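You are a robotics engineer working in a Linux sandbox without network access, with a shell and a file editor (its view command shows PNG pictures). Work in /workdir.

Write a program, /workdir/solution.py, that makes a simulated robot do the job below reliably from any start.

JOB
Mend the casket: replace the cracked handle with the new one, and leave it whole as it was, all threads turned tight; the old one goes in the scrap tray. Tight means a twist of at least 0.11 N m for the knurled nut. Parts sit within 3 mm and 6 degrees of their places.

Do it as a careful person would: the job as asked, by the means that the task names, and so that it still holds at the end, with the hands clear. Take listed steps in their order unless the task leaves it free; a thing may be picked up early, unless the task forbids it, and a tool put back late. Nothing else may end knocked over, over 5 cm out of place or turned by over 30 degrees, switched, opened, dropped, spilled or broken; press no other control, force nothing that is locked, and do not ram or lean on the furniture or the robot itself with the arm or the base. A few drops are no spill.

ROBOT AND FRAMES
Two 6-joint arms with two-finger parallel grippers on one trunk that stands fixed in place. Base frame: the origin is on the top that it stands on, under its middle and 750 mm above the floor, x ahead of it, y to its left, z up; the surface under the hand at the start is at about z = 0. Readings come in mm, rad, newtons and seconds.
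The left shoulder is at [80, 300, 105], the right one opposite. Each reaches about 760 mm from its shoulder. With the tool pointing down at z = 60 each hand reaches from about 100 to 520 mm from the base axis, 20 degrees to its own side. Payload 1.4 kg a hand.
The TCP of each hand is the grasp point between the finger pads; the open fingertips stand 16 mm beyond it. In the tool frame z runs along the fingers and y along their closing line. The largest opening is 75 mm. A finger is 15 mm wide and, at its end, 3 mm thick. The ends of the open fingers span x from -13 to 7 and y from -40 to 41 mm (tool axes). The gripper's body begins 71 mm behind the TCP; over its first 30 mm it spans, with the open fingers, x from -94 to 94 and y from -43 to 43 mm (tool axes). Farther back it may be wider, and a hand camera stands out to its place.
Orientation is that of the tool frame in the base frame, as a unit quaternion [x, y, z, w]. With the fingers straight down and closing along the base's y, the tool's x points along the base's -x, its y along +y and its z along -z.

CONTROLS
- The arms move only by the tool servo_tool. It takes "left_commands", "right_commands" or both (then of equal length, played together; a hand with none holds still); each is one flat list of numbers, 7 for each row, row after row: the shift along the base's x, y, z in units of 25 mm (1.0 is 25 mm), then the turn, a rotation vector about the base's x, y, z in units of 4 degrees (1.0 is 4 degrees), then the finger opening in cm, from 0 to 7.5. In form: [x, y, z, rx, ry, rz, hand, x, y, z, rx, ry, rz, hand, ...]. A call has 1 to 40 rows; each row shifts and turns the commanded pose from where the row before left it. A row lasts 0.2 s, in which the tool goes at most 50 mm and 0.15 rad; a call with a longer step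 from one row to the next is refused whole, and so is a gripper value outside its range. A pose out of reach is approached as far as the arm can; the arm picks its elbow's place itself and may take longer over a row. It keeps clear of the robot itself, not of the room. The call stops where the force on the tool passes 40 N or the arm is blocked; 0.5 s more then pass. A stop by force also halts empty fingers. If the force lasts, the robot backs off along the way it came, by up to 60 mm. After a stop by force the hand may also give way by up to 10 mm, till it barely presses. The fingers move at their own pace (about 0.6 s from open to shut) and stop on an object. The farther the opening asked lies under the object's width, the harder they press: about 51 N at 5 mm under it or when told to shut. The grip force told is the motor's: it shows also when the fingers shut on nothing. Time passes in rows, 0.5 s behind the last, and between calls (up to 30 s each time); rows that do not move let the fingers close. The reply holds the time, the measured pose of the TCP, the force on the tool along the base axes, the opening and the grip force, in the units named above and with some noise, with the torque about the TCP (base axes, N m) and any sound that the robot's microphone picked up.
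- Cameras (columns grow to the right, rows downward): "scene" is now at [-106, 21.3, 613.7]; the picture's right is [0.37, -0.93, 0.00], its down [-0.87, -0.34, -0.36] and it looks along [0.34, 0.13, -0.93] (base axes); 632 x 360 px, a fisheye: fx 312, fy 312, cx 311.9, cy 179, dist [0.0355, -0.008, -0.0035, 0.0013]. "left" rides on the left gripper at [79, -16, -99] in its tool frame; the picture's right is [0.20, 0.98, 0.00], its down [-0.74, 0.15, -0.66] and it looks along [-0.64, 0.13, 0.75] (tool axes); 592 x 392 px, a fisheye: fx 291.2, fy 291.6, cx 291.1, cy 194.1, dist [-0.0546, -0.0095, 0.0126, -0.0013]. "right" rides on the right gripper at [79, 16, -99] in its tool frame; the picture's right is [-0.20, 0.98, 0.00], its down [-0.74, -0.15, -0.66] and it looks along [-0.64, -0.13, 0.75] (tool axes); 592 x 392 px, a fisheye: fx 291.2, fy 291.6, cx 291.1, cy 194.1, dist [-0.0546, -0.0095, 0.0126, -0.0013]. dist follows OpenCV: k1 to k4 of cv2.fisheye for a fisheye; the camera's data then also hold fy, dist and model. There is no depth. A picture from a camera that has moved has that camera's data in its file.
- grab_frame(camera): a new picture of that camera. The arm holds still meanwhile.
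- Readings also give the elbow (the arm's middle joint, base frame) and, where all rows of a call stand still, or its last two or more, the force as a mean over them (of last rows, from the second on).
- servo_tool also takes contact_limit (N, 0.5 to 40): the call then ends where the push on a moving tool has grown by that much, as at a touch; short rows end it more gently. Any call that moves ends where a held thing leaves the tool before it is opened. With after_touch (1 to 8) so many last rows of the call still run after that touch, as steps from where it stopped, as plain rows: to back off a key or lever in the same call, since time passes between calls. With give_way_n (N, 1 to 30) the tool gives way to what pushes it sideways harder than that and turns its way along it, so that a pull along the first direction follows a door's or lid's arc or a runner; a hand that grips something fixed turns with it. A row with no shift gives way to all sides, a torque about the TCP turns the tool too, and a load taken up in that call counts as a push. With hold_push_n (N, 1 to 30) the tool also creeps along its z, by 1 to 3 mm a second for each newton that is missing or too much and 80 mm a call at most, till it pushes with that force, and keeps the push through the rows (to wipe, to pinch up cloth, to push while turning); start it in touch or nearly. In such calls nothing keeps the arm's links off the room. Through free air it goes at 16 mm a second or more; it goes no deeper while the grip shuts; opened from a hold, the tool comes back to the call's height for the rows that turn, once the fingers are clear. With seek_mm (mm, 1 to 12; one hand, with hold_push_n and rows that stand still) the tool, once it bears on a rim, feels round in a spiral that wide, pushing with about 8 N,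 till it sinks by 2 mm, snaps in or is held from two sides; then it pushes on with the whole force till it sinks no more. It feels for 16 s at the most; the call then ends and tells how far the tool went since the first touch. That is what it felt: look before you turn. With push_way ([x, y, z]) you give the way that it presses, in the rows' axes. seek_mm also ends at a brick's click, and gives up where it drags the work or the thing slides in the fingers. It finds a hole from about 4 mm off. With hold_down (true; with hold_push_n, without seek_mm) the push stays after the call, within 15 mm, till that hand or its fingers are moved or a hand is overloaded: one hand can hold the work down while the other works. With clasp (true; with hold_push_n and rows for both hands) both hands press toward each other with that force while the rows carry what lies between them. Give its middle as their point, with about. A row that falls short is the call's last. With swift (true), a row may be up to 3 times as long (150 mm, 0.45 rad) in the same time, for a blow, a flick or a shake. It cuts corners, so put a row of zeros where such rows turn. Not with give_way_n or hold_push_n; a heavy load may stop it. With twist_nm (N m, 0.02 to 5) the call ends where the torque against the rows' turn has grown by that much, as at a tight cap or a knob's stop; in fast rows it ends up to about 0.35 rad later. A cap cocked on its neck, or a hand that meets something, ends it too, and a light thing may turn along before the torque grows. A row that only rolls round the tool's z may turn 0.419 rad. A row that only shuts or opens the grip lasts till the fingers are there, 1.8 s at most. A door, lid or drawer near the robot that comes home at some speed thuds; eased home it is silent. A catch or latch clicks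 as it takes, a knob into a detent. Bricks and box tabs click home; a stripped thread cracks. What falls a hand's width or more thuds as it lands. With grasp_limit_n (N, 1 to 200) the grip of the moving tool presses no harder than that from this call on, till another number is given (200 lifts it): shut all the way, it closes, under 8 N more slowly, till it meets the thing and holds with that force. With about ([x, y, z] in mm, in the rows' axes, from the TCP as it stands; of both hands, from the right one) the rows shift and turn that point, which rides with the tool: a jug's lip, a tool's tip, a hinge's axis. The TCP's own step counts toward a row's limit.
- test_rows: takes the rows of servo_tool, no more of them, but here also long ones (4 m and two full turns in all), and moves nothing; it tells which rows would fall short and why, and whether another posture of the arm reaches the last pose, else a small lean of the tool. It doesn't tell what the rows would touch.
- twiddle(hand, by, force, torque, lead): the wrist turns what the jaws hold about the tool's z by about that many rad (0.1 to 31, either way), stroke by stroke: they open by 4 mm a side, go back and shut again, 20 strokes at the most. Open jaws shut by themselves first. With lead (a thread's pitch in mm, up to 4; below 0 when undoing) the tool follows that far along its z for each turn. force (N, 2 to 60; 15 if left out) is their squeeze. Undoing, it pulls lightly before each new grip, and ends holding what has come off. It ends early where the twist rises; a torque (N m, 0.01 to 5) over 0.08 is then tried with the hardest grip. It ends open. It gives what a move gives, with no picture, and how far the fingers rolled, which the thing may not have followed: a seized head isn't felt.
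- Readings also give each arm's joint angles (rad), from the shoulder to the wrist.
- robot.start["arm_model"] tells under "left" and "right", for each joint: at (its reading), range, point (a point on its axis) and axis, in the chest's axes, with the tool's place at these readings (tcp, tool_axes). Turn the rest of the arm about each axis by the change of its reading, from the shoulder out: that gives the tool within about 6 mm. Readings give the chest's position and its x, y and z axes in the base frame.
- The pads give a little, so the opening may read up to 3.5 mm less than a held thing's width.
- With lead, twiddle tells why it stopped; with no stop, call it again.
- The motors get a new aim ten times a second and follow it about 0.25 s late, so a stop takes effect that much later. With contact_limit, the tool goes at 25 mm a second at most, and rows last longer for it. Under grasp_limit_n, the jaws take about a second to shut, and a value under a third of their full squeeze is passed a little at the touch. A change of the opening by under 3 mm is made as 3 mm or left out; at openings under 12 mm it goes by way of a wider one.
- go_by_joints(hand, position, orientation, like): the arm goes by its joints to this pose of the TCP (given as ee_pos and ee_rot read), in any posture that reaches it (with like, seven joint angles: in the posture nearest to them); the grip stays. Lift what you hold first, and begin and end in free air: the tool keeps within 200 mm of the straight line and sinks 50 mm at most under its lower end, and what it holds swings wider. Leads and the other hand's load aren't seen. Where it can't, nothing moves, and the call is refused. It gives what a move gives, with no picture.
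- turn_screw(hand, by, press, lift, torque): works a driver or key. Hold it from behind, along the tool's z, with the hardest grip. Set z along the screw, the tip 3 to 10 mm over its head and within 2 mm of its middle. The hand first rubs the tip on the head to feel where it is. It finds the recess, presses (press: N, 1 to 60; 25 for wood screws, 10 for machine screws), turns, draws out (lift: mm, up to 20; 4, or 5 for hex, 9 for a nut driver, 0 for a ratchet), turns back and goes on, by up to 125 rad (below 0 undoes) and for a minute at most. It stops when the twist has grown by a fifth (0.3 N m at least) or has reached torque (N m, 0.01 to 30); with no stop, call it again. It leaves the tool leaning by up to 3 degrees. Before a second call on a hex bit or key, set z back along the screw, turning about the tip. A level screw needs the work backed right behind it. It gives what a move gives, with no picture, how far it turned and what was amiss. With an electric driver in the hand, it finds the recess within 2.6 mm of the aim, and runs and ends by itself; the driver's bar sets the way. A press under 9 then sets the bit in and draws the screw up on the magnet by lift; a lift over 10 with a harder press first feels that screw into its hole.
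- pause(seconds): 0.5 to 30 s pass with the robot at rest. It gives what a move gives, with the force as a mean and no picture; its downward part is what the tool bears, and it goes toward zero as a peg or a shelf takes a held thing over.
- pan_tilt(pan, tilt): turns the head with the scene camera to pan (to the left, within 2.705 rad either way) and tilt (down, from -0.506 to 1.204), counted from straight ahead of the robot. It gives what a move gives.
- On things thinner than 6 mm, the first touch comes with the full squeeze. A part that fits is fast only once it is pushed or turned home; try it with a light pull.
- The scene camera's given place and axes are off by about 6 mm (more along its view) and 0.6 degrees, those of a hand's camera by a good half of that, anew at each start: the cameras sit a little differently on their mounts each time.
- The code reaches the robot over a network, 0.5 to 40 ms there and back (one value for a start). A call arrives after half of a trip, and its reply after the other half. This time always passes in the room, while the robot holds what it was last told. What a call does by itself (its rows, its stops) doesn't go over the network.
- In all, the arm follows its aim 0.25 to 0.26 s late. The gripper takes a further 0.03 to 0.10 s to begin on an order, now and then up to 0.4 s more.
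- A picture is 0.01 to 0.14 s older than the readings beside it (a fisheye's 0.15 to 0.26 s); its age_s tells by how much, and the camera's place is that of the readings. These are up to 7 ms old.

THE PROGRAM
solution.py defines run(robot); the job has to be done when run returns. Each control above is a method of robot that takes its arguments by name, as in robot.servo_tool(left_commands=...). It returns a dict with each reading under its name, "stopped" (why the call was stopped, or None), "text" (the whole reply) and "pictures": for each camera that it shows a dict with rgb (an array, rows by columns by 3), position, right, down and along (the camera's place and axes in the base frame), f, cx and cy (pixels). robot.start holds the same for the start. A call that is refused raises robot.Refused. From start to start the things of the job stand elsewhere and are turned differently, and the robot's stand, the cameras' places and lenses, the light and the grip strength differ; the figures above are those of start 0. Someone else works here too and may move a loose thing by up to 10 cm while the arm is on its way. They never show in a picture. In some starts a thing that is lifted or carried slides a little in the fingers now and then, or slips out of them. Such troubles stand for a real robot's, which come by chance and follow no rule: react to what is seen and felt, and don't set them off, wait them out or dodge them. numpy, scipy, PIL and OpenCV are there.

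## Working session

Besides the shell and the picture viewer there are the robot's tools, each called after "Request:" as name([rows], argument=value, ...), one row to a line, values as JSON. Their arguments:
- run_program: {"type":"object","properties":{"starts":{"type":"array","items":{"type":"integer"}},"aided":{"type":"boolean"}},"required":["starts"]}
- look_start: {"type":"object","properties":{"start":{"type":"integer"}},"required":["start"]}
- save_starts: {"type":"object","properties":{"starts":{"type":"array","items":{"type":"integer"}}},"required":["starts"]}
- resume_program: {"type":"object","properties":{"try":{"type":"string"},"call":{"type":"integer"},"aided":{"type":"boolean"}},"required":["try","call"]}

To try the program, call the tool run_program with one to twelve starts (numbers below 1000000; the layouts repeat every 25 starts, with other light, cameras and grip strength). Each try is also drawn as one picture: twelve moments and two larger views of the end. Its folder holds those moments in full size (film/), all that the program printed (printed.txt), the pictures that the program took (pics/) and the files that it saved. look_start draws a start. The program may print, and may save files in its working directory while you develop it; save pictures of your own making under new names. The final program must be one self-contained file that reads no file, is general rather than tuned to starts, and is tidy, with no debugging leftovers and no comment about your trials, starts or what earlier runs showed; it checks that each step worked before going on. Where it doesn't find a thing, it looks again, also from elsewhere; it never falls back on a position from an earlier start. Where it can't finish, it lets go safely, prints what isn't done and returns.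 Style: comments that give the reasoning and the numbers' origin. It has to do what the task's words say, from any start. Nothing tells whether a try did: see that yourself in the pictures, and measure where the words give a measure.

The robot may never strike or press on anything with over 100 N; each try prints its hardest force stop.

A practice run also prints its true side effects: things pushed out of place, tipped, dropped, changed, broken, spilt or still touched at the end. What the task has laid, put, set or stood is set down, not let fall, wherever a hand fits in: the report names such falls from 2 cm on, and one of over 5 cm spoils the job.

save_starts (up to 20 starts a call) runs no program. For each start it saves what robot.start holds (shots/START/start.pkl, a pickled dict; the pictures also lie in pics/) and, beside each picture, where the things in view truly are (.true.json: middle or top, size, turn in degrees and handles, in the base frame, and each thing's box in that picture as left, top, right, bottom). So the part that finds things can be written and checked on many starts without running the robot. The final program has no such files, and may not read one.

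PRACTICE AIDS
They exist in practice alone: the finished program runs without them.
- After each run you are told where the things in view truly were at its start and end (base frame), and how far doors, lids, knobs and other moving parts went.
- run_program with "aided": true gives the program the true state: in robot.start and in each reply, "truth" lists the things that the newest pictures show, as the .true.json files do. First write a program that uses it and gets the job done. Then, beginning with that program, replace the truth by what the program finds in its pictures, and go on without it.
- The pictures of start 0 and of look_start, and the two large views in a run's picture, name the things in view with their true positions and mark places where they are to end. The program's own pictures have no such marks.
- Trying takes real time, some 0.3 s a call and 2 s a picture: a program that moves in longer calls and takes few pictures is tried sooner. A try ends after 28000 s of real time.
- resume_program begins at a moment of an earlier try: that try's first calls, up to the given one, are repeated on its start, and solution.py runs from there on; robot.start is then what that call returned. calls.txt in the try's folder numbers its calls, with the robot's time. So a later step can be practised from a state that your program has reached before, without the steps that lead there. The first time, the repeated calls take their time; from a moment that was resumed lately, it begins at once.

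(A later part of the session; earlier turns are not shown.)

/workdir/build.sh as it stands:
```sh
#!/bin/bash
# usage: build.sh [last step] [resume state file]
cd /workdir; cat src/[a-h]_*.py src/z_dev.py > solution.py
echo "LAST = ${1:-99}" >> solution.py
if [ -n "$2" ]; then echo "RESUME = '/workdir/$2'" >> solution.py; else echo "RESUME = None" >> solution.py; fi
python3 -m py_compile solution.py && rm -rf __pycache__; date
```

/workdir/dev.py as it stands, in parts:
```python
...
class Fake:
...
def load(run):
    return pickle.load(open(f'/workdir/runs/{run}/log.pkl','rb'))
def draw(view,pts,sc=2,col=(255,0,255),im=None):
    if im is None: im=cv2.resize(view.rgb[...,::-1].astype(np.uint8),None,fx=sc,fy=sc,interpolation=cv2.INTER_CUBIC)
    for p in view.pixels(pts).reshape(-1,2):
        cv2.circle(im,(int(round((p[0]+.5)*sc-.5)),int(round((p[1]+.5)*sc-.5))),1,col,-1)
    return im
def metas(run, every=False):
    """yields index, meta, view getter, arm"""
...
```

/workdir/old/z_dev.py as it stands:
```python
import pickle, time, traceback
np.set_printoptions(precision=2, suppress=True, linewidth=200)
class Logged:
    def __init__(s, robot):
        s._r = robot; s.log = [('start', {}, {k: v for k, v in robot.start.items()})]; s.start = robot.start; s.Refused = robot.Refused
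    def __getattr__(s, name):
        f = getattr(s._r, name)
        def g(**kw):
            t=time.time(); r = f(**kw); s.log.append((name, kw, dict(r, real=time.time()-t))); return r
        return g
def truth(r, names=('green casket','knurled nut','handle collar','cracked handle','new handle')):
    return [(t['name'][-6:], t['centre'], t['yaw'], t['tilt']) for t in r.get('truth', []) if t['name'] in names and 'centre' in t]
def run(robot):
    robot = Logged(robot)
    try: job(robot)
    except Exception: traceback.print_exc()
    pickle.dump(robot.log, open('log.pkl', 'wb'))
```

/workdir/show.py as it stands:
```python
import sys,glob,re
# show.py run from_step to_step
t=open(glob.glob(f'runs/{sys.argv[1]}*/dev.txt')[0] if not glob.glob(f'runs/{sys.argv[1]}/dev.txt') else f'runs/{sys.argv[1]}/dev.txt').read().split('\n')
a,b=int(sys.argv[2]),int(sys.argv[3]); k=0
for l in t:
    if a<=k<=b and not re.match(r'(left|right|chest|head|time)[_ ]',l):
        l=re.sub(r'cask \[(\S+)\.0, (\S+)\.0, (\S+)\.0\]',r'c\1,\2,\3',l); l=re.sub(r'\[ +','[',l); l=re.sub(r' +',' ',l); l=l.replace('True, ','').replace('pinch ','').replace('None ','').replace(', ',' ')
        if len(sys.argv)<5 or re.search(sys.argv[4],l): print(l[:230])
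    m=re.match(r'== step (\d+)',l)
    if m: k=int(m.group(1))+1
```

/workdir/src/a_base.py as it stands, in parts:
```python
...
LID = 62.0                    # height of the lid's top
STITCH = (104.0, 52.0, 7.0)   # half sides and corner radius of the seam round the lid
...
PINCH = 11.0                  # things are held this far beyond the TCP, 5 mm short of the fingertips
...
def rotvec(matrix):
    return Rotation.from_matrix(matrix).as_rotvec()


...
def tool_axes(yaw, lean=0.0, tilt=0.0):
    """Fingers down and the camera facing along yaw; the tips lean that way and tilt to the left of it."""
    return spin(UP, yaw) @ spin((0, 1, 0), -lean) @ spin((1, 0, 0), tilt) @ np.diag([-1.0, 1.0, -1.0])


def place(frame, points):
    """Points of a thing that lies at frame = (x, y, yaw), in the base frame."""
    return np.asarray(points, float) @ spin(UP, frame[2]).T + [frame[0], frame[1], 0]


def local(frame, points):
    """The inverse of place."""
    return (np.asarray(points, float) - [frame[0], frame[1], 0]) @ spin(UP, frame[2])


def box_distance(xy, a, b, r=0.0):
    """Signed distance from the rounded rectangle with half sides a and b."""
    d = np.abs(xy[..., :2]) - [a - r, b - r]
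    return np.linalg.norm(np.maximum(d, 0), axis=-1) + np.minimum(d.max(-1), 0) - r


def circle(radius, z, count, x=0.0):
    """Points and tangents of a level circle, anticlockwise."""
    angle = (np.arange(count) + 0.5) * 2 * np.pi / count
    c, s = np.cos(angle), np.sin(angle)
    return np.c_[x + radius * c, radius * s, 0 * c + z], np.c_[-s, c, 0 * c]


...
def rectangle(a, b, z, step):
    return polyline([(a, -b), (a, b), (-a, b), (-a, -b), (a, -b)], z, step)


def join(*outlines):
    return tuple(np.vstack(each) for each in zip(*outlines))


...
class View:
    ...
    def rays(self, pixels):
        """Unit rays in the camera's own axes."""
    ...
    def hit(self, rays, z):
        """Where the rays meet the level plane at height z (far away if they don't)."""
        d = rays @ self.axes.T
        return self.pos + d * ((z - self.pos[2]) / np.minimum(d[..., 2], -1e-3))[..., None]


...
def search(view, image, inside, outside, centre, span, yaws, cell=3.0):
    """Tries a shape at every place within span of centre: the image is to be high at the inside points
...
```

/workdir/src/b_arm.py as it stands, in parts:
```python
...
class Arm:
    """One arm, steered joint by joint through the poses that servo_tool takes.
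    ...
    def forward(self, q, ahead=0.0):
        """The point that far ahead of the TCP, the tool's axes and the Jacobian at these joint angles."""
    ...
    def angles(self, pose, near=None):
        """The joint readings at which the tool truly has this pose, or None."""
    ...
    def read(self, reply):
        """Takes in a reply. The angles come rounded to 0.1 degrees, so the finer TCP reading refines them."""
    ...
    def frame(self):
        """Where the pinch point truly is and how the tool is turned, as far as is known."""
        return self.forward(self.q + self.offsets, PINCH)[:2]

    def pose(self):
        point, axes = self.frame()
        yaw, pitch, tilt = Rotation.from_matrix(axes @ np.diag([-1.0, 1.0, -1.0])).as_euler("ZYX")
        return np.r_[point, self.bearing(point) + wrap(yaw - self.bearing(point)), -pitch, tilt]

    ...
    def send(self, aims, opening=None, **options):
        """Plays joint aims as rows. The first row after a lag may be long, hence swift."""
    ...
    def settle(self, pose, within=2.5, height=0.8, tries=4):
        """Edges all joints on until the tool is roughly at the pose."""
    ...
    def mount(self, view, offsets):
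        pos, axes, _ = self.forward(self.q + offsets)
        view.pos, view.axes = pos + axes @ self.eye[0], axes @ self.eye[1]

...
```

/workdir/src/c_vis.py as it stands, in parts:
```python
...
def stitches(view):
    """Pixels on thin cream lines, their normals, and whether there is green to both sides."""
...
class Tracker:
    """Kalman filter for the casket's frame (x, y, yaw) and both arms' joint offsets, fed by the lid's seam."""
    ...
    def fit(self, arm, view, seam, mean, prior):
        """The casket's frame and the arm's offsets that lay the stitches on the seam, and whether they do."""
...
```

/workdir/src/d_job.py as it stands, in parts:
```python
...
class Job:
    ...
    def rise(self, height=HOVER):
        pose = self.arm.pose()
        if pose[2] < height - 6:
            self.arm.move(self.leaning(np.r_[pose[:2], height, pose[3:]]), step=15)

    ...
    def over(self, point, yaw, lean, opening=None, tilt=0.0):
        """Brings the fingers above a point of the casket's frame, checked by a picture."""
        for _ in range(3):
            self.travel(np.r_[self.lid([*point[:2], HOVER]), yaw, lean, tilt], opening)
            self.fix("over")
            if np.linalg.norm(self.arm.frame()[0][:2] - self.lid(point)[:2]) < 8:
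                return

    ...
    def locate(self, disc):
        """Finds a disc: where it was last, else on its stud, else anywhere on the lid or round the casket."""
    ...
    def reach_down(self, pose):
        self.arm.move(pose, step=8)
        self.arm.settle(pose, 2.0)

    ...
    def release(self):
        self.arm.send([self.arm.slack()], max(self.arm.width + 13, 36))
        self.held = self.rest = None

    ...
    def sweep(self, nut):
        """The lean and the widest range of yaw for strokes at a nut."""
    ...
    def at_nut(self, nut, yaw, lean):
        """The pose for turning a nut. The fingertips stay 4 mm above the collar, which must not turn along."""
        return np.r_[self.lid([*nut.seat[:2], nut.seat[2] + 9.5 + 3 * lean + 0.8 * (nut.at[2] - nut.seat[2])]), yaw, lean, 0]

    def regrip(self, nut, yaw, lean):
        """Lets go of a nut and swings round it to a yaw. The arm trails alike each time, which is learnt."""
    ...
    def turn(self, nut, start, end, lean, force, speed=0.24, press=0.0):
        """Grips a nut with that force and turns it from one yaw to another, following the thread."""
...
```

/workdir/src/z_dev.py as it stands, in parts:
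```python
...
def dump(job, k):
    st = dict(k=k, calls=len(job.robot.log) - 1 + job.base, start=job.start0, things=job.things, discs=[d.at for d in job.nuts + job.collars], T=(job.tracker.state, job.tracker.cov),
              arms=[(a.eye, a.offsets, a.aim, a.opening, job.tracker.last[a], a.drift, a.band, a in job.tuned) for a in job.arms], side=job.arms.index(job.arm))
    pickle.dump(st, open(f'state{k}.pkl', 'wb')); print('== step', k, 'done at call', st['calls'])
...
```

```bash
cd /workdir && cat > an34.py <<'E'
from dev import *
log=load('016_start9')
for i in range(261,268):
    n,kw,r=log[i]
    print(i,n,len(kw.get('left_commands',[]))//7,r.get('left_ee_pos'),r.get('left_joint angles'),r['stopped'],[l for l in r['text'].split('\n') if 'reach' in l], [(t['name'],t.get('centre'),t.get('yaw')) for t in r.get('truth',[]) if ('tray' in t['name'] or 'crack' in t['name']) and 'centre' in t])
    if 'left_commands' in kw: print(np.array(kw['left_commands']).reshape(-1,7)*[25,25,25,4,4,4,10])
a=Arm(Fake(log[0][2]),'left'); print(a.low,a.high)
ims=[]
for i,m,gv,a in metas('016_start41'):
    if i==125:
        v=gv(); px,n,g=stitches(v)
        im=draw(v,place(m['casket'],rectangle(*STITCH[:2],LID,4)[0]),2,(0,255,255))
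        for p,gg in zip(px,g):
            cv2.circle(im,(int(p[0]*2+.5),int(p[1]*2+.5)),0,(255,0,255) if gg else (255,255,0),-1)
        cv2.imwrite('pics/m1.png',im)
E
python3 an34.py
```

```text
261 servo_tool 7 [221.2, 310.1, 78.1] [-0.061, -0.372, 0.0, 2.297, 1.089, 1.548, -0.093] None [] [('cracked handle', [229.0, 310.0, 56.0], 0.0), ('scrap tray', [245.0, 317.0, 13.0], -90.0)]
[[ -5.73  12.83  -0.44  -0.55   0.11  -4.74   0.  ]
 [ -5.11  25.7   -2.77   0.37  -0.31  -0.35   0.  ]
 [ -5.13  24.8   -2.63   0.34  -0.25   1.68   0.  ]
 [  3.23  12.3   -1.4    0.2   -1.46   1.89   0.  ]
 [ 13.56   0.9  -13.45   0.21  -3.14  -0.     0.  ]
 [ -5.79  -0.38 -27.46  -0.1    1.46   0.     0.  ]
 [ -7.57  -0.5  -19.62  -0.26   3.92  -0.     0.  ]]
262 pause 0 [223.9, 310.5, 77.0] [-0.061, -0.367, 0.0, 2.299, 1.077, 1.548, -0.093] None [] [('cracked handle', [232.0, 310.0, 55.0], 0.0), ('scrap tray', [245.0, 317.0, 13.0], -90.0)]
263 grab_frame 0 None None None [] [('cracked handle', [232.0, 310.0, 55.0], 0.0), ('scrap tray', [245.0, 317.0, 13.0], -90.0)]
264 servo_tool 6 [232.9, 315.3, 59.6] [-0.084, -0.33, 0.0, 2.346, 0.979, 1.543, -0.119] None ["left hand out of reach, approached as far as the arm can: row 4 (row 4: the arm would meet the robot's body; short by 7.0 mm and 0.0 rad)"] [('cracked handle', [241.0, 315.0, 38.0], 0.0), ('scrap tray', [245.0, 317.0, 13.0], -90.0)]
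[[ 5.11  1.31 -6.31  0.07 -0.48 -0.16  0.  ]
 [ 1.37  1.9  -6.52  0.08 -0.19 -0.01  0.  ]
 [ 1.37  1.9  -6.51  0.08 -0.19 -0.01  0.  ]
 [ 1.42  1.35 -6.51 -0.11 -0.21 -0.04  0.  ]
 [-0.61  1.65 -6.43  0.03  0.27  0.1   0.  ]
 [-1.31  0.67 -3.17 -0.01  0.37  0.11  0.  ]]
265 servo_tool 5 [231.4, 315.1, 109.9] [-0.084, -0.363, 0.0, 2.164, 1.187, 1.545, -0.119] None [] [('cracked handle', [239.0, 315.0, 88.0], 0.0), ('scrap tray', [245.0, 317.0, 13.0], -90.0)]
[[-3.9  -0.33 15.43  0.   -0.02 -0.    0.  ]
 [-0.45 -0.04 13.58  0.   -0.04  0.    0.  ]
 [-0.47 -0.04 13.58  0.   -0.03 -0.    0.  ]
 [ 2.62  0.22 13.5   0.06 -0.76  0.    0.  ]
 [ 2.83  0.24  6.77  0.06 -0.74 -0.    0.  ]]
266 servo_tool 4 [228.6, 310.3, 64.8] [-0.056, -0.372, 0.0, 2.349, 1.0, 1.55, -0.096] None ["left hand out of reach, approached as far as the arm can: row 3 (row 3: the arm would meet the robot's body; short by 11.0 mm and 0.017 rad)"] [('cracked handle', [237.0, 311.0, 43.0], 0.0), ('scrap tray', [245.0, 317.0, 13.0], -90.0)]
[[ -0.2   -3.79   2.18   0.73  -1.87   0.77   0.  ]
 [  9.24   0.51 -27.62   0.11  -1.97  -0.     0.  ]
 [ -9.51  -0.52 -41.59  -0.24   4.31   0.     0.  ]
 [ -9.53  -0.53 -16.96  -0.12   2.11  -0.     0.  ]]
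267 servo_tool 1 [234.6, 310.8, 64.7] [-0.058, -0.372, 0.0, 2.349, 0.974, 1.548, -0.098] None [] [('cracked handle', [245.0, 311.0, 22.0], 0.0), ('scrap tray', [245.0, 317.0, 13.0], -90.0)]
[[ 1.79 -0.07  2.37 -0.02 -0.41 -0.03 36.  ]]
[-2.58 -1.54  0.03 -1.54  0.03 -2.06] [3.02 2.06 3.05 1.54 3.11 2.06]
```

View /workdir/pics/m1.png

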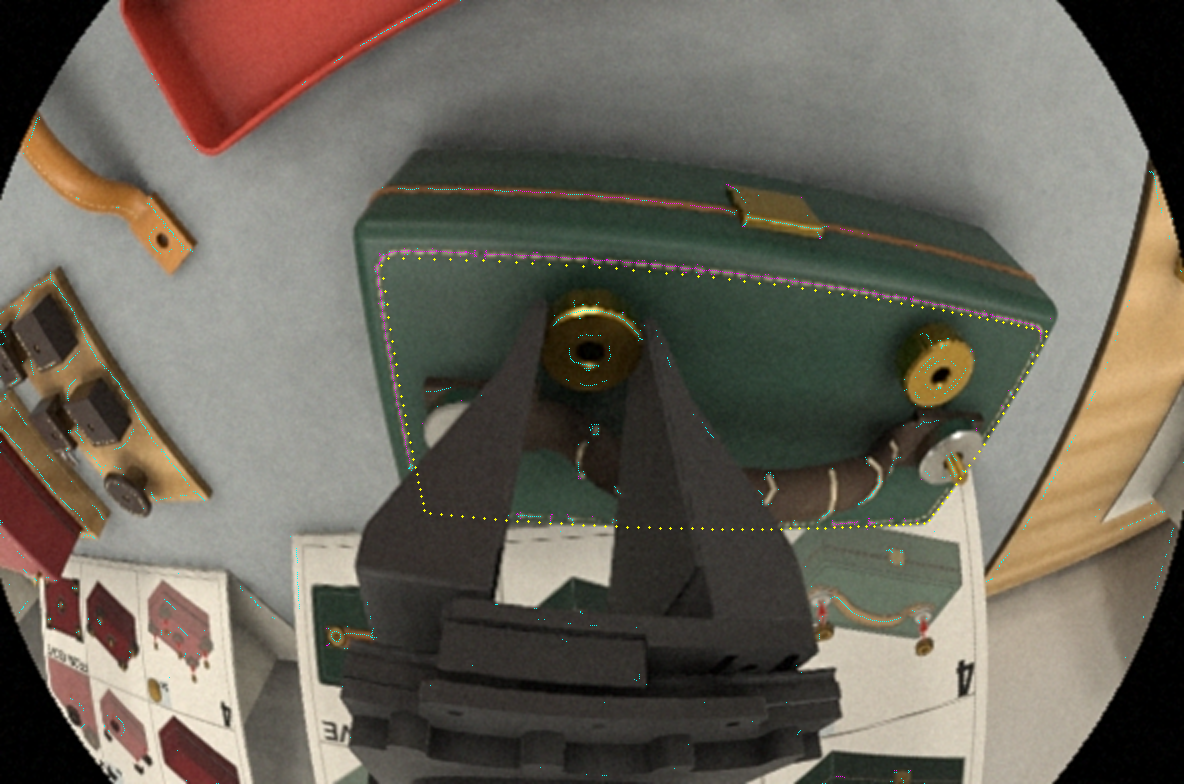

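```bash
cd /workdir && cat > src/h_exp.py <<'E'
def extra(job):
    import re, pickle
    r = job.robot._r; out = []
    for side in ('left', 'right'):
      arm = job.arms[side == 'right']; s = 1 if side == 'left' else -1
      p0 = np.array(r.start[side + '_ee_pos']); a0 = Rotation.from_quat(r.start[side + '_ee_rot']).as_matrix()
      for bearing in ((-1.3, -0.9, -0.5, 0, 0.6) if s > 0 else (-1.3, -0.5)):
        for z in (22, 80, 125):
          for yaw in (-1.8, -1.2, -0.6, 0, 0.6, 1.2, 1.8):
            for lean in ((-0.25, 0, 0.25) if abs(yaw) < 0.7 and s > 0 else (0,)):
                b = bearing * s; axes = tool_axes(b + yaw * s, lean)
                rad = np.r_[330, np.arange(250, 50, -10)]
                P = [np.r_[arm.points[0, :2] + R * np.array([np.cos(b), np.sin(b)]), z] - PINCH * axes[:, 2] for R in rad]
                rows = [*(P[0] - p0) / 25, *np.degrees(rotvec(axes @ a0.T)) / 4, 3.6]
                for a, c in zip(P, P[1:]): rows += [*(c - a) / 25, 0, 0, 0, 3.6]
                try: t = r.test_rows(**{side + '_commands': [float(v) for v in rows]})
                except r.Refused as e: t = {'text': 'REF ' + str(e)}
                out.append((side, bearing, z, yaw, lean, t['text'], {k: v for k, v in t.items() if k not in ('text', 'pictures', 'truth')}))
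    pickle.dump(out, open('rows.pkl', 'wb')); print(out[0], out[20])
E
./build.sh -1
cat > an34.py <<'E'
from dev import *
ims=[]; last=None
for i,m,gv,a in metas('016_start41'):
    if i==125:
        T=Tracker([a,a]); v=gv(); seam=stitches(v)
        for pushed in (0.3,3,25):
            mean=np.r_[m['casket'],m['offsets']]; prior=np.diag([pushed,pushed,pushed/150]+[0.004]*6)**2
            x,post,fits=T.fit(a,v,seam,mean,prior); print(pushed,(x-mean)*[1,1,1e3,1e3,1e3,1e3,1e3,1e3,1e3],T.quality)
        a.mount(v,x[3:]); px,n,g=seam
        im=draw(v,place(x,rectangle(*STITCH[:2],LID,4)[0]),2,(0,255,255))
        d=box_distance(local(x,v.hit(v.rays(px),LID)),*STITCH)
        for p,gg,dd in zip(px,g,d):
            if gg and dd<4: cv2.circle(im,(int(p[0]*2+.5),int(p[1]*2+.5)),0,(255,0,255) if abs(dd)<0.7 else (0,0,255),-1)
        cv2.imwrite('pics/m1.png',im[120:600,300:1120])
E
python3 an34.py
```

```text
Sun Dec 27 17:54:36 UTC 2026
0.3 [-0.11 -0.14  0.42 -6.1  -0.46 -3.34 -1.28 -0.14 -2.53] (np.int64(564), np.int64(127), np.float64(3.93358429930584), np.float64(0.3))
3 [-1.11 -1.75 -1.26 -1.04 -2.08 -2.1   0.01 -1.66 -0.  ] (np.int64(564), np.int64(127), np.float64(1.2671555579531133), np.float64(3.0))
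25 [-1.21 -2.02 -2.02 -0.15 -2.24 -1.98  0.14 -1.82  0.04] (np.int64(564), np.int64(127), np.float64(0.7748973229418783), np.float64(25.0))
```

View /workdir/pics/m1.png

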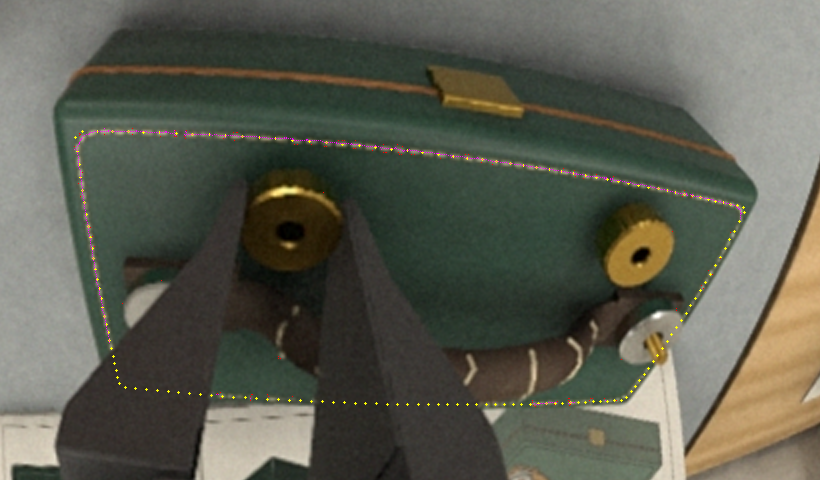

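Request:
run_program(starts=[0], aided=true)

```text
start 0: the program ran to its end; ended at 3 s after 237 calls; force stops 0; side effects: none; picture: runs/017_start0/film.png
truly, at the start (base frame, mm): green casket middle [201.0, 122.0, 42.0], turned -92.0 degrees; new handle middle [387.0, 112.0, 18.0], turned 56.0 degrees; knurled nut middle [205.0, 202.0, 81.0], turned -92.0 degrees; knurled nut middle [199.0, 42.0, 81.0], turned -92.0 degrees; cracked handle middle [202.0, 122.0, 79.0], turned -92.0 degrees; scrap tray top [245.0, 367.0, 4.0], turned -90.0 degrees; red box bag middle [395.0, -380.0, 56.0], turned -90.0 degrees; corner guard middle [352.0, -188.0, 21.0], turned 180.0 degrees; leather rosette middle [417.0, -155.0, 27.0], turned -90.0 degrees; corner guard middle [292.0, -188.0, 21.0], turned 180.0 degrees; peg board middle [357.0, -155.0, 15.0], turned -90.0 degrees; scrap tray middle [245.0, 367.0, 13.0], turned -90.0 degrees; corner guard middle [352.0, -122.0, 21.0], turned 90.0 degrees; corner guard middle [292.0, -122.0, 21.0], turned 90.0 degrees; beeswax stick middle [370.0, 520.0, 28.0], turned -82.0 degrees; leaflet middle [639.0, -380.0, 133.0], turned -90.0 degrees
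truly, at the end (base frame, mm): green casket middle [201.0, 122.0, 42.0], turned -92.0 degrees; new handle middle [387.0, 112.0, 18.0], turned 56.0 degrees; knurled nut middle [205.0, 202.0, 81.0], turned -92.0 degrees; knurled nut middle [199.0, 42.0, 81.0], turned -92.0 degrees; cracked handle middle [202.0, 122.0, 79.0], turned -92.0 degrees; scrap tray top [245.0, 367.0, 4.0], turned -90.0 degrees; red box bag middle [395.0, -380.0, 56.0], turned -90.0 degrees; corner guard middle [352.0, -188.0, 21.0], turned 180.0 degrees; leather rosette middle [417.0, -155.0, 27.0], turned -90.0 degrees; corner guard middle [292.0, -188.0, 21.0], turned 180.0 degrees; peg board middle [357.0, -155.0, 15.0], turned -90.0 degrees; scrap tray middle [245.0, 367.0, 13.0], turned -90.0 degrees; corner guard middle [352.0, -122.0, 21.0], turned 90.0 degrees; corner guard middle [292.0, -122.0, 21.0], turned 90.0 degrees; beeswax stick middle [370.0, 520.0, 28.0], turned -82.0 degrees; leaflet middle [639.0, -380.0, 133.0], turned -90.0 degrees
re)", {'stopped': None, 'left hand would fall short': "row 11, 12, 13, 14, 15, 16, 17, 18, 19, 20, 21 (row 11: the arm would meet the robot's body; short by 10.0 mm and 0.0 rad; no clear posture reaches the last pose from here)"}) ('left', -1.3, 80, 0, 0.25, "left hand would fall short: row 12, 13, 14, 15, 16, 17, 18, 19, 20, 21 (row 12: the arm would meet the robot's body; short by 9.0 mm and 0.0 rad; no clear posture reaches the last pose from here)", {'stopped': None, 'left hand would fall short': "row 12, 13, 14, 15, 16, 17, 18, 19, 20, 21 (row 12: the arm would meet the robot's body; short by 9.0 mm and 0.0 rad; no clear posture reaches the last pose from here)"})
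real 35 cpu 1 calls 1
```

```bash
cd /workdir && rm src/h_exp.py && cat > an35.py <<'E'
from dev import *
import re
out=pickle.load(open('runs/017_start0/rows.pkl','rb'))
log=load('016_start0'); arms={s:Arm(Fake(log[0][2]),s) for s in ('left','right')}
print(arms['left'].points)
rad=np.r_[330,np.arange(250,50,-10)]
tab={}
for side,b,z,yaw,lean,text,d in out:
    m=re.search(r'short: row ([\d, ]+) \(row (\d+): ([^;]*); short by ([\d.]+) mm and ([\d.]+)',text)
    if not m: s=text[:12]
    else:
        rows=[int(x) for x in m.group(1).split(',')]
        why='B' if 'body' in m.group(3) else m.group(3)[:22]
        k=int(m.group(2)); s=f"{rad[k-1]+float(m.group(4)):.0f}{why}" if rows==list(range(k,22)) and k>1 else f'{rows[0]}..{len(rows)}{why}'
    tab.setdefault((side,b,z),[]).append(f'{yaw}/{lean}:{s}' if lean else f'[{yaw}:{s}]')
for k,v in tab.items(): print(k,' '.join(v))
E
python3 an35.py
```

```text
[[ 60.  300.   64.2]
 [ 80.  299.8 105.1]
 [190.2 298.8 345. ]
 [442.1 296.6 357.4]
 [481.3 296.3 283.2]
 [441.6 296.2 248.1]]
('left', -1.3, 22) [-1.8:170B] [-1.2:311B] -0.6/-0.25:241B [-0.6:147B] -0.6/0.25:157B 0/-0.25:128B [0:160B] 0/0.25:193B 0.6/-0.25:93B [0.6:94B] 0.6/0.25:118B [1.2:150B] [1.8:162B]
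('left', -1.3, 80) [-1.8:122B] [-1.2:115B] -0.6/-0.25:89B [-0.6:92B] -0.6/0.25:122B 0/-0.25:1..4joint 4 at its end (1  [0:113B] 0/0.25:159B 0.6/-0.25:86B [0.6:90B] 0.6/0.25:96B [1.2:115B] [1.8:121B]
('left', -1.3, 125) [-1.8:125joint 4 at its end (1 ] [-1.2:104B] -0.6/-0.25:1..10joint 4 at its end (1  [-0.6:86joint 4 at its end (1 ] -0.6/0.25:84B 0/-0.25:1..19joint 4 at its end (1  [0:78joint 4 at its end (1 ] 0/0.25:79B 0.6/-0.25:1..9joint 4 at its end (1  [0.6:84joint 4 at its end (1 ] 0.6/0.25:80B [1.2:104B] [1.8:124joint 4 at its end (1 ]
('left', -0.9, 22) [-1.8:155B] [-1.2:140B] -0.6/-0.25:129B [-0.6:146B] -0.6/0.25:157B 0/-0.25:127B [0:159B] 0/0.25:193B 0.6/-0.25:82B [0.6:90B] 0.6/0.25:110B [1.2:127B] [1.8:139B]
('left', -0.9, 80) [-1.8:122B] [-1.2:114B] -0.6/-0.25:88B [-0.6:91B] -0.6/0.25:118B 0/-0.25:1..4joint 4 at its end (1  [0:113B] 0/0.25:158B 0.6/-0.25:86B [0.6:90B] 0.6/0.25:96B [1.2:115B] [1.8:121B]
('left', -0.9, 125) [-1.8:124joint 4 at its end (1 ] [-1.2:103B] -0.6/-0.25:1..11joint 4 at its end (1  [-0.6:86joint 4 at its end (1 ] -0.6/0.25:84B 0/-0.25:1..17joint 4 at its end (1  [0:79joint 4 at its end (1 ] 0/0.25:76B 0.6/-0.25:1..9joint 4 at its end (1  [0.6:84joint 4 at its end (1 ] 0.6/0.25:81B [1.2:103B] [1.8:125joint 4 at its end (1 ]
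('left', -0.5, 22) [-1.8:138B] [-1.2:128B] -0.6/-0.25:129B [-0.6:148B] -0.6/0.25:158B 0/-0.25:128B [0:160B] 0/0.25:196B 0.6/-0.25:70B [0.6:90B] 0.6/0.25:112B [1.2:127B] [1.8:137B]
('left', -0.5, 80) [-1.8:122B] [-1.2:115B] -0.6/-0.25:88B [-0.6:91B] -0.6/0.25:122B 0/-0.25:1..4joint 4 at its end (1  [0:114B] 0/0.25:157B 0.6/-0.25:86B [0.6:90B] 0.6/0.25:97B [1.2:117B] [1.8:122B]
('left', -0.5, 125) [-1.8:124joint 4 at its end (1 ] [-1.2:104B] -0.6/-0.25:1..9joint 4 at its end (1  [-0.6:86joint 4 at its end (1 ] -0.6/0.25:83B 0/-0.25:1..16joint 4 at its end (1  [0:79joint 4 at its end (1 ] 0/0.25:78B 0.6/-0.25:1..9joint 4 at its end (1  [0.6:84joint 4 at its end (1 ] 0.6/0.25:81B [1.2:106B] [1.8:125joint 4 at its end (1 ]
('left', 0, 22) [-1.8:136B] [-1.2:128B] -0.6/-0.25:130B [-0.6:147B] -0.6/0.25:157B 0/-0.25:126B [0:161B] 0/0.25:195B 0.6/-0.25:70B [0.6:89B] 0.6/0.25:111B [1.2:127B] [1.8:138B]
('left', 0, 80) [-1.8:121B] [-1.2:115B] -0.6/-0.25:89B [-0.6:91B] -0.6/0.25:122B 0/-0.25:1..4joint 4 at its end (1  [0:110B] 0/0.25:161B 0.6/-0.25:86B [0.6:89B] 0.6/0.25:96B [1.2:115B] [1.8:122B]
('left', 0, 125) [-1.8:124joint 4 at its end (1 ] [-1.2:104B] -0.6/-0.25:1..9joint 4 at its end (1  [-0.6:85joint 4 at its end (1 ] -0.6/0.25:84B 0/-0.25:1..15joint 4 at its end (1  [0:79joint 4 at its end (1 ] 0/0.25:78B 0.6/-0.25:1..9joint 4 at its end (1  [0.6:84joint 4 at its end (1 ] 0.6/0.25:81B [1.2:105B] [1.8:124joint 4 at its end (1 ]
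('left', 0.6, 22) [-1.8:136B] [-1.2:128B] -0.6/-0.25:130B [-0.6:146B] -0.6/0.25:158B 0/-0.25:128B [0:160B] 0/0.25:195B 0.6/-0.25:106B [0.6:112B] 0.6/0.25:117B [1.2:126B] [1.8:137B]
('left', 0.6, 80) [-1.8:122B] [-1.2:115B] -0.6/-0.25:88B [-0.6:92B] -0.6/0.25:119B 0/-0.25:1..4joint 4 at its end (1  [0:115B] 0/0.25:158B 0.6/-0.25:85B [0.6:88B] 0.6/0.25:95B [1.2:115B] [1.8:121B]
('left', 0.6, 125) [-1.8:124joint 4 at its end (1 ] [-1.2:104B] -0.6/-0.25:1..9joint 4 at its end (1  [-0.6:86joint 4 at its end (1 ] -0.6/0.25:84B 0/-0.25:1..15joint 4 at its end (1  [0:79joint 4 at its end (1 ] 0/0.25:82B 0.6/-0.25:1..9joint 4 at its end (1  [0.6:83joint 4 at its end (1 ] 0.6/0.25:78B [1.2:104B] [1.8:124joint 4 at its end (1 ]
('right', -1.3, 22) [-1.8:168B] [-1.2:309B] [-0.6:146B] [0:160B] [0.6:100B] [1.2:150B] [1.8:161B]
('right', -1.3, 80) [-1.8:118B] [-1.2:114B] [-0.6:91B] [0:111B] [0.6:89B] [1.2:115B] [1.8:121B]
('right', -1.3, 125) [-1.8:120joint 4 at its end (1 ] [-1.2:103joint 4 at its end (1 ] [-0.6:85B] [0:76joint 4 at its end (1 ] [0.6:83B] [1.2:104B] [1.8:125joint 4 at its end (1 ]
('right', -0.5, 22) [-1.8:137B] [-1.2:127B] [-0.6:148B] [0:160B] [0.6:91B] [1.2:127B] [1.8:137B]
('right', -0.5, 80) [-1.8:121B] [-1.2:114B] [-0.6:91B] [0:114B] [0.6:91B] [1.2:117B] [1.8:122B]
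('right', -0.5, 125) [-1.8:124joint 4 at its end (1 ] [-1.2:104B] [-0.6:85joint 4 at its end (1 ] [0:78joint 4 at its end (1 ] [0.6:84joint 4 at its end (1 ] [1.2:105B] [1.8:124joint 4 at its end (1 ]
```

```bash
cd /workdir && cat > an36.py <<'E'
from dev import *
for s in range(25):
    T={}
    for f in glob.glob(f'shots/{s}/**/*.true.json',recursive=True):
        d=json.load(open(f)); d=d if isinstance(d,list) else d.get('things',d)
        for t in d:
            if 'centre' in t: T[t['name']]=t
    o=[]
    for n in ('green casket','new handle','scrap tray'):
        t=T.get(n)
        if t is None: o.append(n+' -'); continue
        c=np.array(t['centre'][:2]); v=c-[60,300]; b=np.degrees(np.arctan2(v[1],v[0]))
        y=t['yaw']+(90 if n=='scrap tray' else 0)
        extra=''
        if n=='green casket':
            e=80*np.array([np.cos(np.radians(y)),np.sin(np.radians(y))]); extra=' studs %d %d'%tuple(sorted([np.linalg.norm(v+e),np.linalg.norm(v-e)]))
        o.append(f"{n[:3]} {c.astype(int)} y{y:.0f} R{np.linalg.norm(v):.0f} rel{(y-b+90)%180-90:.0f}{extra}")
    print(s,' | '.join(o))
E
python3 an36.py
```

```text
0 gre [201 122] y-92 R227 rel-40 studs 174 292 | new [387 112] y56 R377 rel86 | scr [245 367] y0 R197 rel-20
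1 gre [379 109] y-70 R372 rel-39 studs 313 436 | new [386 -76] y-173 R498 rel56 | scr [245 317] y0 R186 rel-5
2 gre [312 130] y-62 R304 rel-28 studs 236 376 | new [289 -91] y166 R453 rel46 | scr [245 317] y0 R186 rel-5
3 gre [164  38] y-115 R282 rel-47 studs 234 341 | new [381  48] y144 R408 rel2 | scr [245 267] y0 R188 rel10
4 gre [328 132] y-65 R316 rel-33 studs 252 385 | new [299 -71] y13 R441 rel70 | scr [245 317] y0 R186 rel-5
5 gre [275 139] y-97 R269 rel-60 studs 239 316 | new [318 -73] y20 R454 rel75 | scr [245 317] y0 R186 rel-5
6 gre [331 113] y-67 R329 rel-32 studs 265 399 | new [273 -92] y14 R446 rel75 | scr [245 317] y0 R186 rel-5
7 gre [332 116] y-84 R328 rel-50 studs 283 384 | new [154 261] y-100 R102 rel-77 | scr [245 417] y0 R219 rel-32
8 gre [317  74] y-119 R342 rel-78 studs 334 367 | new [ 201 -101] y-10 R425 rel61 | scr [245 317] y0 R186 rel-5
9 gre [357  20] y-91 R408 rel-48 studs 359 465 | new [169  99] y137 R229 rel19 | scr [245 317] y0 R186 rel-5
10 gre [281 152] y-94 R266 rel-60 studs 236 313 | new [421 140] y91 R395 rel-65 | scr [245 367] y0 R197 rel-20
11 gre [378  59] y-88 R399 rel-51 studs 353 453 | new [167  48] y-169 R274 rel78 | scr [245 317] y0 R186 rel-5
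12 gre [330  68] y-93 R356 rel-52 studs 313 409 | new [171 141] y-125 R194 rel-70 | scr [245 317] y0 R186 rel-5
13 gre [168  87] y-111 R239 rel-48 studs 194 298 | new [358 117] y-82 R350 rel-50 | scr [245 317] y0 R186 rel-5
14 gre [360 110] y-118 R355 rel-86 studs 358 369 | new [330 -89] y169 R474 rel44 | scr [245 317] y0 R186 rel-5
15 gre [375 125] y-117 R360 rel-88 studs 366 371 | new [243 -45] y7 R391 rel69 | scr [245 317] y0 R186 rel-5
16 gre [373 259] y-106 R316 rel81 studs 313 336 | new [208  19] y19 R318 rel81 | scr [200 207] y-79 R168 rel-45
17 gre [226  90] y-73 R268 rel-21 studs 195 343 | new [363  16] y-99 R415 rel-56 | scr [245 317] y0 R186 rel-5
18 gre [376 132] y-119 R358 rel89 studs 365 368 | new [311 -73] y-174 R450 rel62 | scr [245 317] y0 R186 rel-5
19 gre [194 108] y-78 R234 rel-23 studs 163 309 | new [382 -39] y-64 R468 rel-18 | scr [245 317] y0 R186 rel-5
20 gre [231  79] y-88 R279 rel-36 studs 219 347 | new [ 367 -116] y-13 R517 rel41 | scr [245 267] y0 R188 rel10
21 gre [353  72] y-90 R371 rel-52 studs 328 425 | new [ 295 -134] y10 R494 rel72 | scr [245 267] y0 R188 rel10
22 gre [323 122] y-97 R318 rel-63 studs 290 361 | new [258 -90] y2 R437 rel65 | scr [245 317] y0 R186 rel-5
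23 gre [326 136] y-113 R312 rel-81 studs 310 334 | new [210 -65] y170 R395 rel58 | scrap tray -
24 gre [212 105] y-44 R247 rel8 studs 168 326 | new [260 -83] y-4 R432 rel58 | scr [245 317] y0 R186 rel-5
```

```bash
cd /workdir && python3 show.py 016_start0 7 8 'error|ledge|sink|lowered|touch|held|step' | sed -e 's/F \[.*Mz [-0-9.]* c[0-9,]* [-0-9.]* 0//' -e 's/lag/l/; s/band/b/' | cut -c1-130
```

```text
 held [-1.1 -0.23 6.29]
 error [-0.74 -0.67 1.06] 0.0 [84.94] drift [5.88 3.61 -1. ]
 error [-0.43 1.14 1.06] 0.0 [84.94] drift [-1.18 2.78 0.5 ]
 error [-0.64 0.42 0.79] 0.0 [85.21] drift [-1.6 3.27 0.62]
 error [0.09 -0.06 0.74] 0.0 [85.26] drift [-0.05 3.59 -1.01]
 sink 4.8 5.0 l 12 b 13
324 t500 lowered (627 38 2 4) [80.9 1. 86.8] w 25.8  col[81 -2 85]-92/2
 ledge 84.0 attempt 0 [80.3 0.42 80.44]
 error [0.39 -0.27 -0.85] 0.0 [72.85] drift [-0.05 3.59 -1.01]
 error [0.08 0.24 -0.95] 0.0 [72.95] drift [1.73 3.7 0.85]
 sink 6.4 6.1 l 15 b 13
334 t511 lowered (616 40 0 4) [80.7 1.2 75.7] w 25.8  col[81 -2 74]-93/2
 ledge 70.0 attempt 0 [80.1 0.61 69.38]
 sink -2.6 -2.4 l 21 b 20
 error [0.21 0.18 0.51] 0.0 [71.49] drift [1.73 3.7 0.85]
 sink 5.0 4.0 l 19 b 13
 sink 5.0 3.9 l 27 b 13
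 sink 5.0 4.8 l 23 b 13
342 t517 lowered (631 37 1 4) [80.6 1.2 75.8] w 25.8  col[81 -2 74]-93/3
 ledge 70.0 attempt 1 [80.07 0.67 69.48]
 sink -2.5 -2.0 l 23 b 20
 error [0.26 0.15 0.75] 0.0 [71.25] drift [1.73 3.7 0.85]
 sink 4.7 3.4 l 22 b 13
 sink 4.7 3.7 l 26 b 13
 sink 4.7 4.2 l 26 b 13
350 t523 lowered (634 40 0 4) [80.6 1.1 75.8] w 25.8  col[81 -2 74]-93/4
 ledge 70.0 attempt 2 [80.07 0.68 69.44]
 sink -2.6 -2.6 l 20 b 20
 error [-0.15 0.9 0.45] 0.0 [71.55] drift [1.73 3.7 0.85]
 error [-1.35 1. 0.36] 0.0 [71.64] drift [-5.67 2.79 -2.83]
 error [-0.01 0.38 -0.17] 0.0 [72.17] drift [-5.84 2.78 -1.75]
 sink 5.7 3.5 l 27 b 13
 sink 5.7 4.2 l 24 b 13
 sink 5.7 5.0 l 24 b 13
366 t542 lowered (651 43 1 4) [80.8 0.8 75.9] w 25.8  col[81 -2 74]-93/5
 ledge 70.0 attempt 3 [80.35 0.42 69.5 ]
 sink -2.5 -2.1 l 22 b 20
 error [-0.74 -0.09 0.89] 0.0 [71.11] drift [-5.84 2.78 -1.75]
 error [-0.42 -0.33 0.66] 0.0 [71.34] drift [-6.11 3.78 -2. ]
 error [-0.02 0.23 0.68] 0.0 [71.32] drift [-6.38 4. -0.83]
 sink 4.8 2.3 l 29 b 13
378 t554 lowered (652 47 1 4) [80. 1.2 75.8] w 25.8  col[80 -1 74]-93/5
 ledge 70.0 attempt 4 [79.54 0.84 69.46]
 sink -2.5 -2.6 l 20 b 20
 error [0.04 0.08 0.41] 0.0 [71.59] drift [-6.38 4. -0.83]
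 sink 5.1 4.0 l 20 b 13
 sink 5.1 4.3 l 25 b 13
385 t559 lowered (655 49 0 4) [79.8 1.1 75.8] w 25.8  col[80 -2 74]-93/5
 ledge 70.0 attempt 5 [79.46 0.82 69.43]
 sink -2.6 -2.1 l 23 b 20
 error [0.86 0.08 0.75] 0.0 [71.25] drift [-6.38 4. -0.83]
 error [0.1 -0.09 0.57] 0.0 [71.43] drift [-0.03 3.4 -1.98]
 sink 4.9 4.3 l 17 b 13
396 t572 lowered (649 48 0 4) [80.2 0.7 73.9] w 25.8  col[80 -2 72]-93/6
 ledge 70.0 attempt 6 [79.92 0.46 67.57]
 sink 3 2.6 l 16 b 13
 touch 2.6 [-1. 3. 4.1]
 sink 3 1.8 l 20 b 13
 sink 3 2.3 l 24 b 13
 touch 2.3 [-2.4 2.5 7. ]
 sink 3 0.6 l 28 b 13
 touch 0.6 [-1.7 2.4 4. ]
== step 7 done at call 401
 held [0.62 -0.01 5.46]
 error [1.56 -1.5 0.49] 0.0 [85.51] drift [-0.03 3.4 -1.98]
 error [-0.5 0.53 0.98] 0.0 [85.02] drift [-0.51 3.55 -0.87]
 error [-0.13 -0.13 0.67] 0.0 [85.33] drift [0.49 3.5 0.27]
 sink 4.8 5.4 l 14 b 16
424 t603 lowered (662 42 0 4) [-80.3 -0.3 85.5] w 25.7  col[-80 -1 84]-93/1
 ledge 84.0 attempt 0 [-79.63 0.11 80.05]
 error [0.7 -0.16 -1.02] 0.0 [73.02] drift [0.49 3.5 0.27]
 error [0.09 -0.92 -1.22] 0.0 [73.22] drift [1.44 3.73 -3.31]
 error [-0.16 -0.06 -1.15] 0.0 [73.15] drift [2.19 4.35 -3.42]
 sink 6.6 5.5 l 20 b 16
 sink 6.6 6.1 l 25 b 16
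440 t622 lowered (708 41 0 4) [-80. -0.2 72.9] w 25.7  col[-79 -1 71]-93/1
 ledge 70.0 attempt 0 [-79.34 0.17 67.42]
 sink 3 1.0 l 23 b 16
 sink 3 1.4 l 29 b 16
 sink 3 1.5 l 33 b 16
 touch 1.5 [-1.5 2.7 5. ]
 sink 3 0.6 l 25 b 16
 sink 3 0.7 l 31 b 16
 touch 0.7 [-1.7 3.8 2.4]
== step 8 done at call 446
```

```bash
cd /workdir && cat > src/h_exp.py <<'E'
def extra(job):
    nut = job.nuts[0]; job.locate(nut); arm = job.arm
    lean, low, high = job.sweep(nut); mid = (low + high) / 2
    job.over(nut.seat, mid, lean, 38); job.reach_down(job.at_nut(nut, mid, lean)); nut.at = nut.seat.copy()
    def stroke(sign, force, n=4):
        y = mid - 0.4 * sign
        job.regrip(nut, y, lean); arm.settle(job.at_nut(nut, y, lean), 1.5); out = []
        for k in range(n):
            so = sys.stdout; sys.stdout = open(os.devnull, 'w')
            job.turn(nut, y + sign * 0.2 * k, y + sign * 0.2 * (k + 1), lean, force, 0.07); nut.at = nut.seat.copy(); sys.stdout = so
            t = min((t for t in arm.reply['truth'] if t['name'] == 'knurled nut'), key=lambda t: np.linalg.norm(t['centre'][:2] - arm.frame()[0][:2]))
            out.append((arm.moment[2], t['yaw']))
            if 'crack' in arm.reply['text'].split('truth')[0].replace('cracked', ''): print('CRACK', arm.reply['text'][-300:])
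        print('undo' if sign > 0 else 'tighten', force, arm.reply[arm.side + '_grip_force'], out)
        return out[-1][1]
    def breakaway():
        y0 = stroke(1, 4, 2)
        for f in (6, 8, 10, 12, 15, 18, 22, 26, 32):
            if abs(stroke(1, f) - y0) > 12: break
    breakaway()
    for f in (16, 24, 34, 60):
        for _ in range(3): stroke(-1, f)
        breakaway()
    job.release(); job.rise()
    p, a = arm.forward(arm.q)[:2]
    for d in ([0, 0, 30], [-30, 20, 10]):
        r = job.robot.go_by_joints(hand=arm.side, position=(p + d).tolist(), orientation=Rotation.from_matrix(a).as_quat().tolist(), like=arm.reply[arm.side + '_joint angles'])
        arm.read(r); print('gbj', r['time_s'], arm.forward(arm.q)[0] - p - d)
        arm.aim = arm.angles(np.r_[p + d + PINCH * a[:, 2], arm.pose()[3:]], arm.q) if 0 else arm.q.copy()
        for _ in range(5):
            pp, aa, jac = arm.forward(arm.aim); arm.aim = arm.aim + np.linalg.solve(jac, np.r_[p + d - pp, rotvec(a @ aa.T)])
        print('band', arm.band * 1e3, 'lag', (arm.aim - arm.q) * 1e3)
        for s in (1, -1, 1, -1):
            arm.send([arm.aim + s * 0.02 * k for k in (1, 2, 3, 4)]); print(s, (arm.aim - arm.q) * 1e3)
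E
./build.sh 0
```

```text
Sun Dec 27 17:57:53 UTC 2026
```

Request:
run_program(starts=[4,35], aided=true)

```text
start 4: the program ran to its end; ended at 397 s after 306 calls; force stops 0; side effects: case collar1 is still touched; picture: runs/018_start4/film.png
truly, at the start (base frame, mm): green casket middle [328.0, 132.0, 42.0], turned -65.0 degrees; new handle middle [299.0, -71.0, 18.0], turned 13.0 degrees; handle collar middle [296.0, 205.0, 71.0], turned -65.0 degrees; handle collar middle [363.0, 60.0, 71.0], turned -65.0 degrees; knurled nut middle [296.0, 205.0, 81.0], turned -65.0 degrees; knurled nut middle [363.0, 60.0, 81.0], turned -65.0 degrees; cracked handle middle [329.0, 132.0, 79.0], turned -65.0 degrees; scrap tray top [245.0, 317.0, 4.0], turned -90.0 degrees; corner guard middle [352.0, -238.0, 21.0], turned 180.0 degrees; leather rosette middle [417.0, -205.0, 27.0], turned -90.0 degrees; peg board middle [357.0, -205.0, 15.0], turned -90.0 degrees; corner guard middle [292.0, -238.0, 21.0], turned 180.0 degrees; red box bag middle [395.0, -430.0, 56.0], turned -90.0 degrees; corner guard middle [352.0, -172.0, 21.0], turned 90.0 degrees; scrap tray middle [245.0, 317.0, 13.0], turned -90.0 degrees; corner guard middle [292.0, -172.0, 21.0], turned 90.0 degrees
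truly, at the end (base frame, mm): green casket middle [328.0, 132.0, 42.0], turned -66.0 degrees; new handle middle [299.0, -71.0, 18.0], turned 13.0 degrees; handle collar middle [297.0, 206.0, 71.0], turned -66.0 degrees; handle collar middle [362.0, 60.0, 71.0], turned -66.0 degrees; knurled nut middle [297.0, 206.0, 81.0], turned -66.0 degrees; knurled nut middle [362.0, 60.0, 81.0], turned -101.0 degrees; cracked handle middle [329.0, 133.0, 79.0], turned -66.0 degrees; red box bag middle [395.0, -430.0, 56.0], turned -90.0 degrees; corner guard middle [292.0, -238.0, 21.0], turned 180.0 degrees; corner guard middle [352.0, -172.0, 21.0], turned 90.0 degrees; corner guard middle [352.0, -238.0, 21.0], turned 180.0 degrees; leaflet middle [608.0, 130.0, 133.0], turned -95.0 degrees; corner guard middle [292.0, -172.0, 21.0], turned 90.0 degrees; leather rosette middle [417.0, -205.0, 27.0], turned -90.0 degrees; peg board middle [357.0, -205.0, 15.0], turned -90.0 degrees; scrap tray middle [245.0, 317.0, 13.0], turned -90.0 degrees
undo 4 5.6 [(np.float64(-0.16), -102.0), (np.float64(-0.11), -102.0)]
undo 6 8.7 [(np.float64(-0.19), -101.0), (np.float64(-0.13), -101.0), (np.float64(-0.09), -101.0), (np.float64(-0.13), -101.0)]

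start 35: the program ran to its end; ended at 449 s after 327 calls; force stops 0; side effects: none; picture: runs/018_start35/film.png
truly, at the start (base frame, mm): green casket middle [281.0, 152.0, 42.0], turned -94.0 degrees; new handle middle [421.0, 140.0, 18.0], turned 91.0 degrees; handle collar middle [288.0, 232.0, 71.0], turned -94.0 degrees; knurled nut middle [288.0, 232.0, 81.0], turned -94.0 degrees; knurled nut middle [277.0, 73.0, 81.0], turned -94.0 degrees; cracked handle middle [283.0, 152.0, 79.0], turned -94.0 degrees; scrap tray top [245.0, 367.0, 4.0], turned -90.0 degrees; red box bag middle [395.0, -380.0, 56.0], turned -90.0 degrees; corner guard middle [352.0, -188.0, 21.0], turned 180.0 degrees; leather rosette middle [417.0, -155.0, 27.0], turned -90.0 degrees; corner guard middle [292.0, -188.0, 21.0], turned 180.0 degrees; peg board middle [357.0, -155.0, 15.0], turned -90.0 degrees; leaflet middle [563.0, 189.0, 133.0], turned -92.0 degrees; scrap tray middle [245.0, 367.0, 13.0], turned -90.0 degrees; corner guard middle [352.0, -122.0, 21.0], turned 90.0 degrees; corner guard middle [292.0, -122.0, 21.0], turned 90.0 degrees
truly, at the end (base frame, mm): green casket middle [282.0, 153.0, 42.0], turned -94.0 degrees; new handle middle [421.0, 140.0, 18.0], turned 91.0 degrees; handle collar middle [289.0, 233.0, 71.0], turned -94.0 degrees; handle collar middle [277.0, 74.0, 71.0], turned -94.0 degrees; knurled nut middle [289.0, 233.0, 81.0], turned -127.0 degrees; knurled nut middle [277.0, 74.0, 81.0], turned -94.0 degrees; cracked handle middle [283.0, 153.0, 79.0], turned -94.0 degrees; scrap tray top [245.0, 367.0, 4.0], turned -90.0 degrees; scrap tray middle [245.0, 367.0, 13.0], turned -90.0 degrees; red box bag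 middle [395.0, -380.0, 56.0], turned -90.0 degrees; corner guard middle [292.0, -188.0, 21.0], turned 180.0 degrees; corner guard middle [352.0, -188.0, 21.0], turned 180.0 degrees; black spindle nut middle [290.0, 510.0, 8.0], turned -90.0 degrees; brass spacer middle [215.0, 515.0, 6.0], turned -90.0 degrees; beeswax stick middle [370.0, 520.0, 28.0], turned -82.0 degrees; leaflet middle [563.0, 189.0, 133.0], turned -92.0 degrees
-1 [ -5.34 -14.89 -14.95 -12.65 -17.32 -13.97]
real 321 cpu 6 calls 328
```

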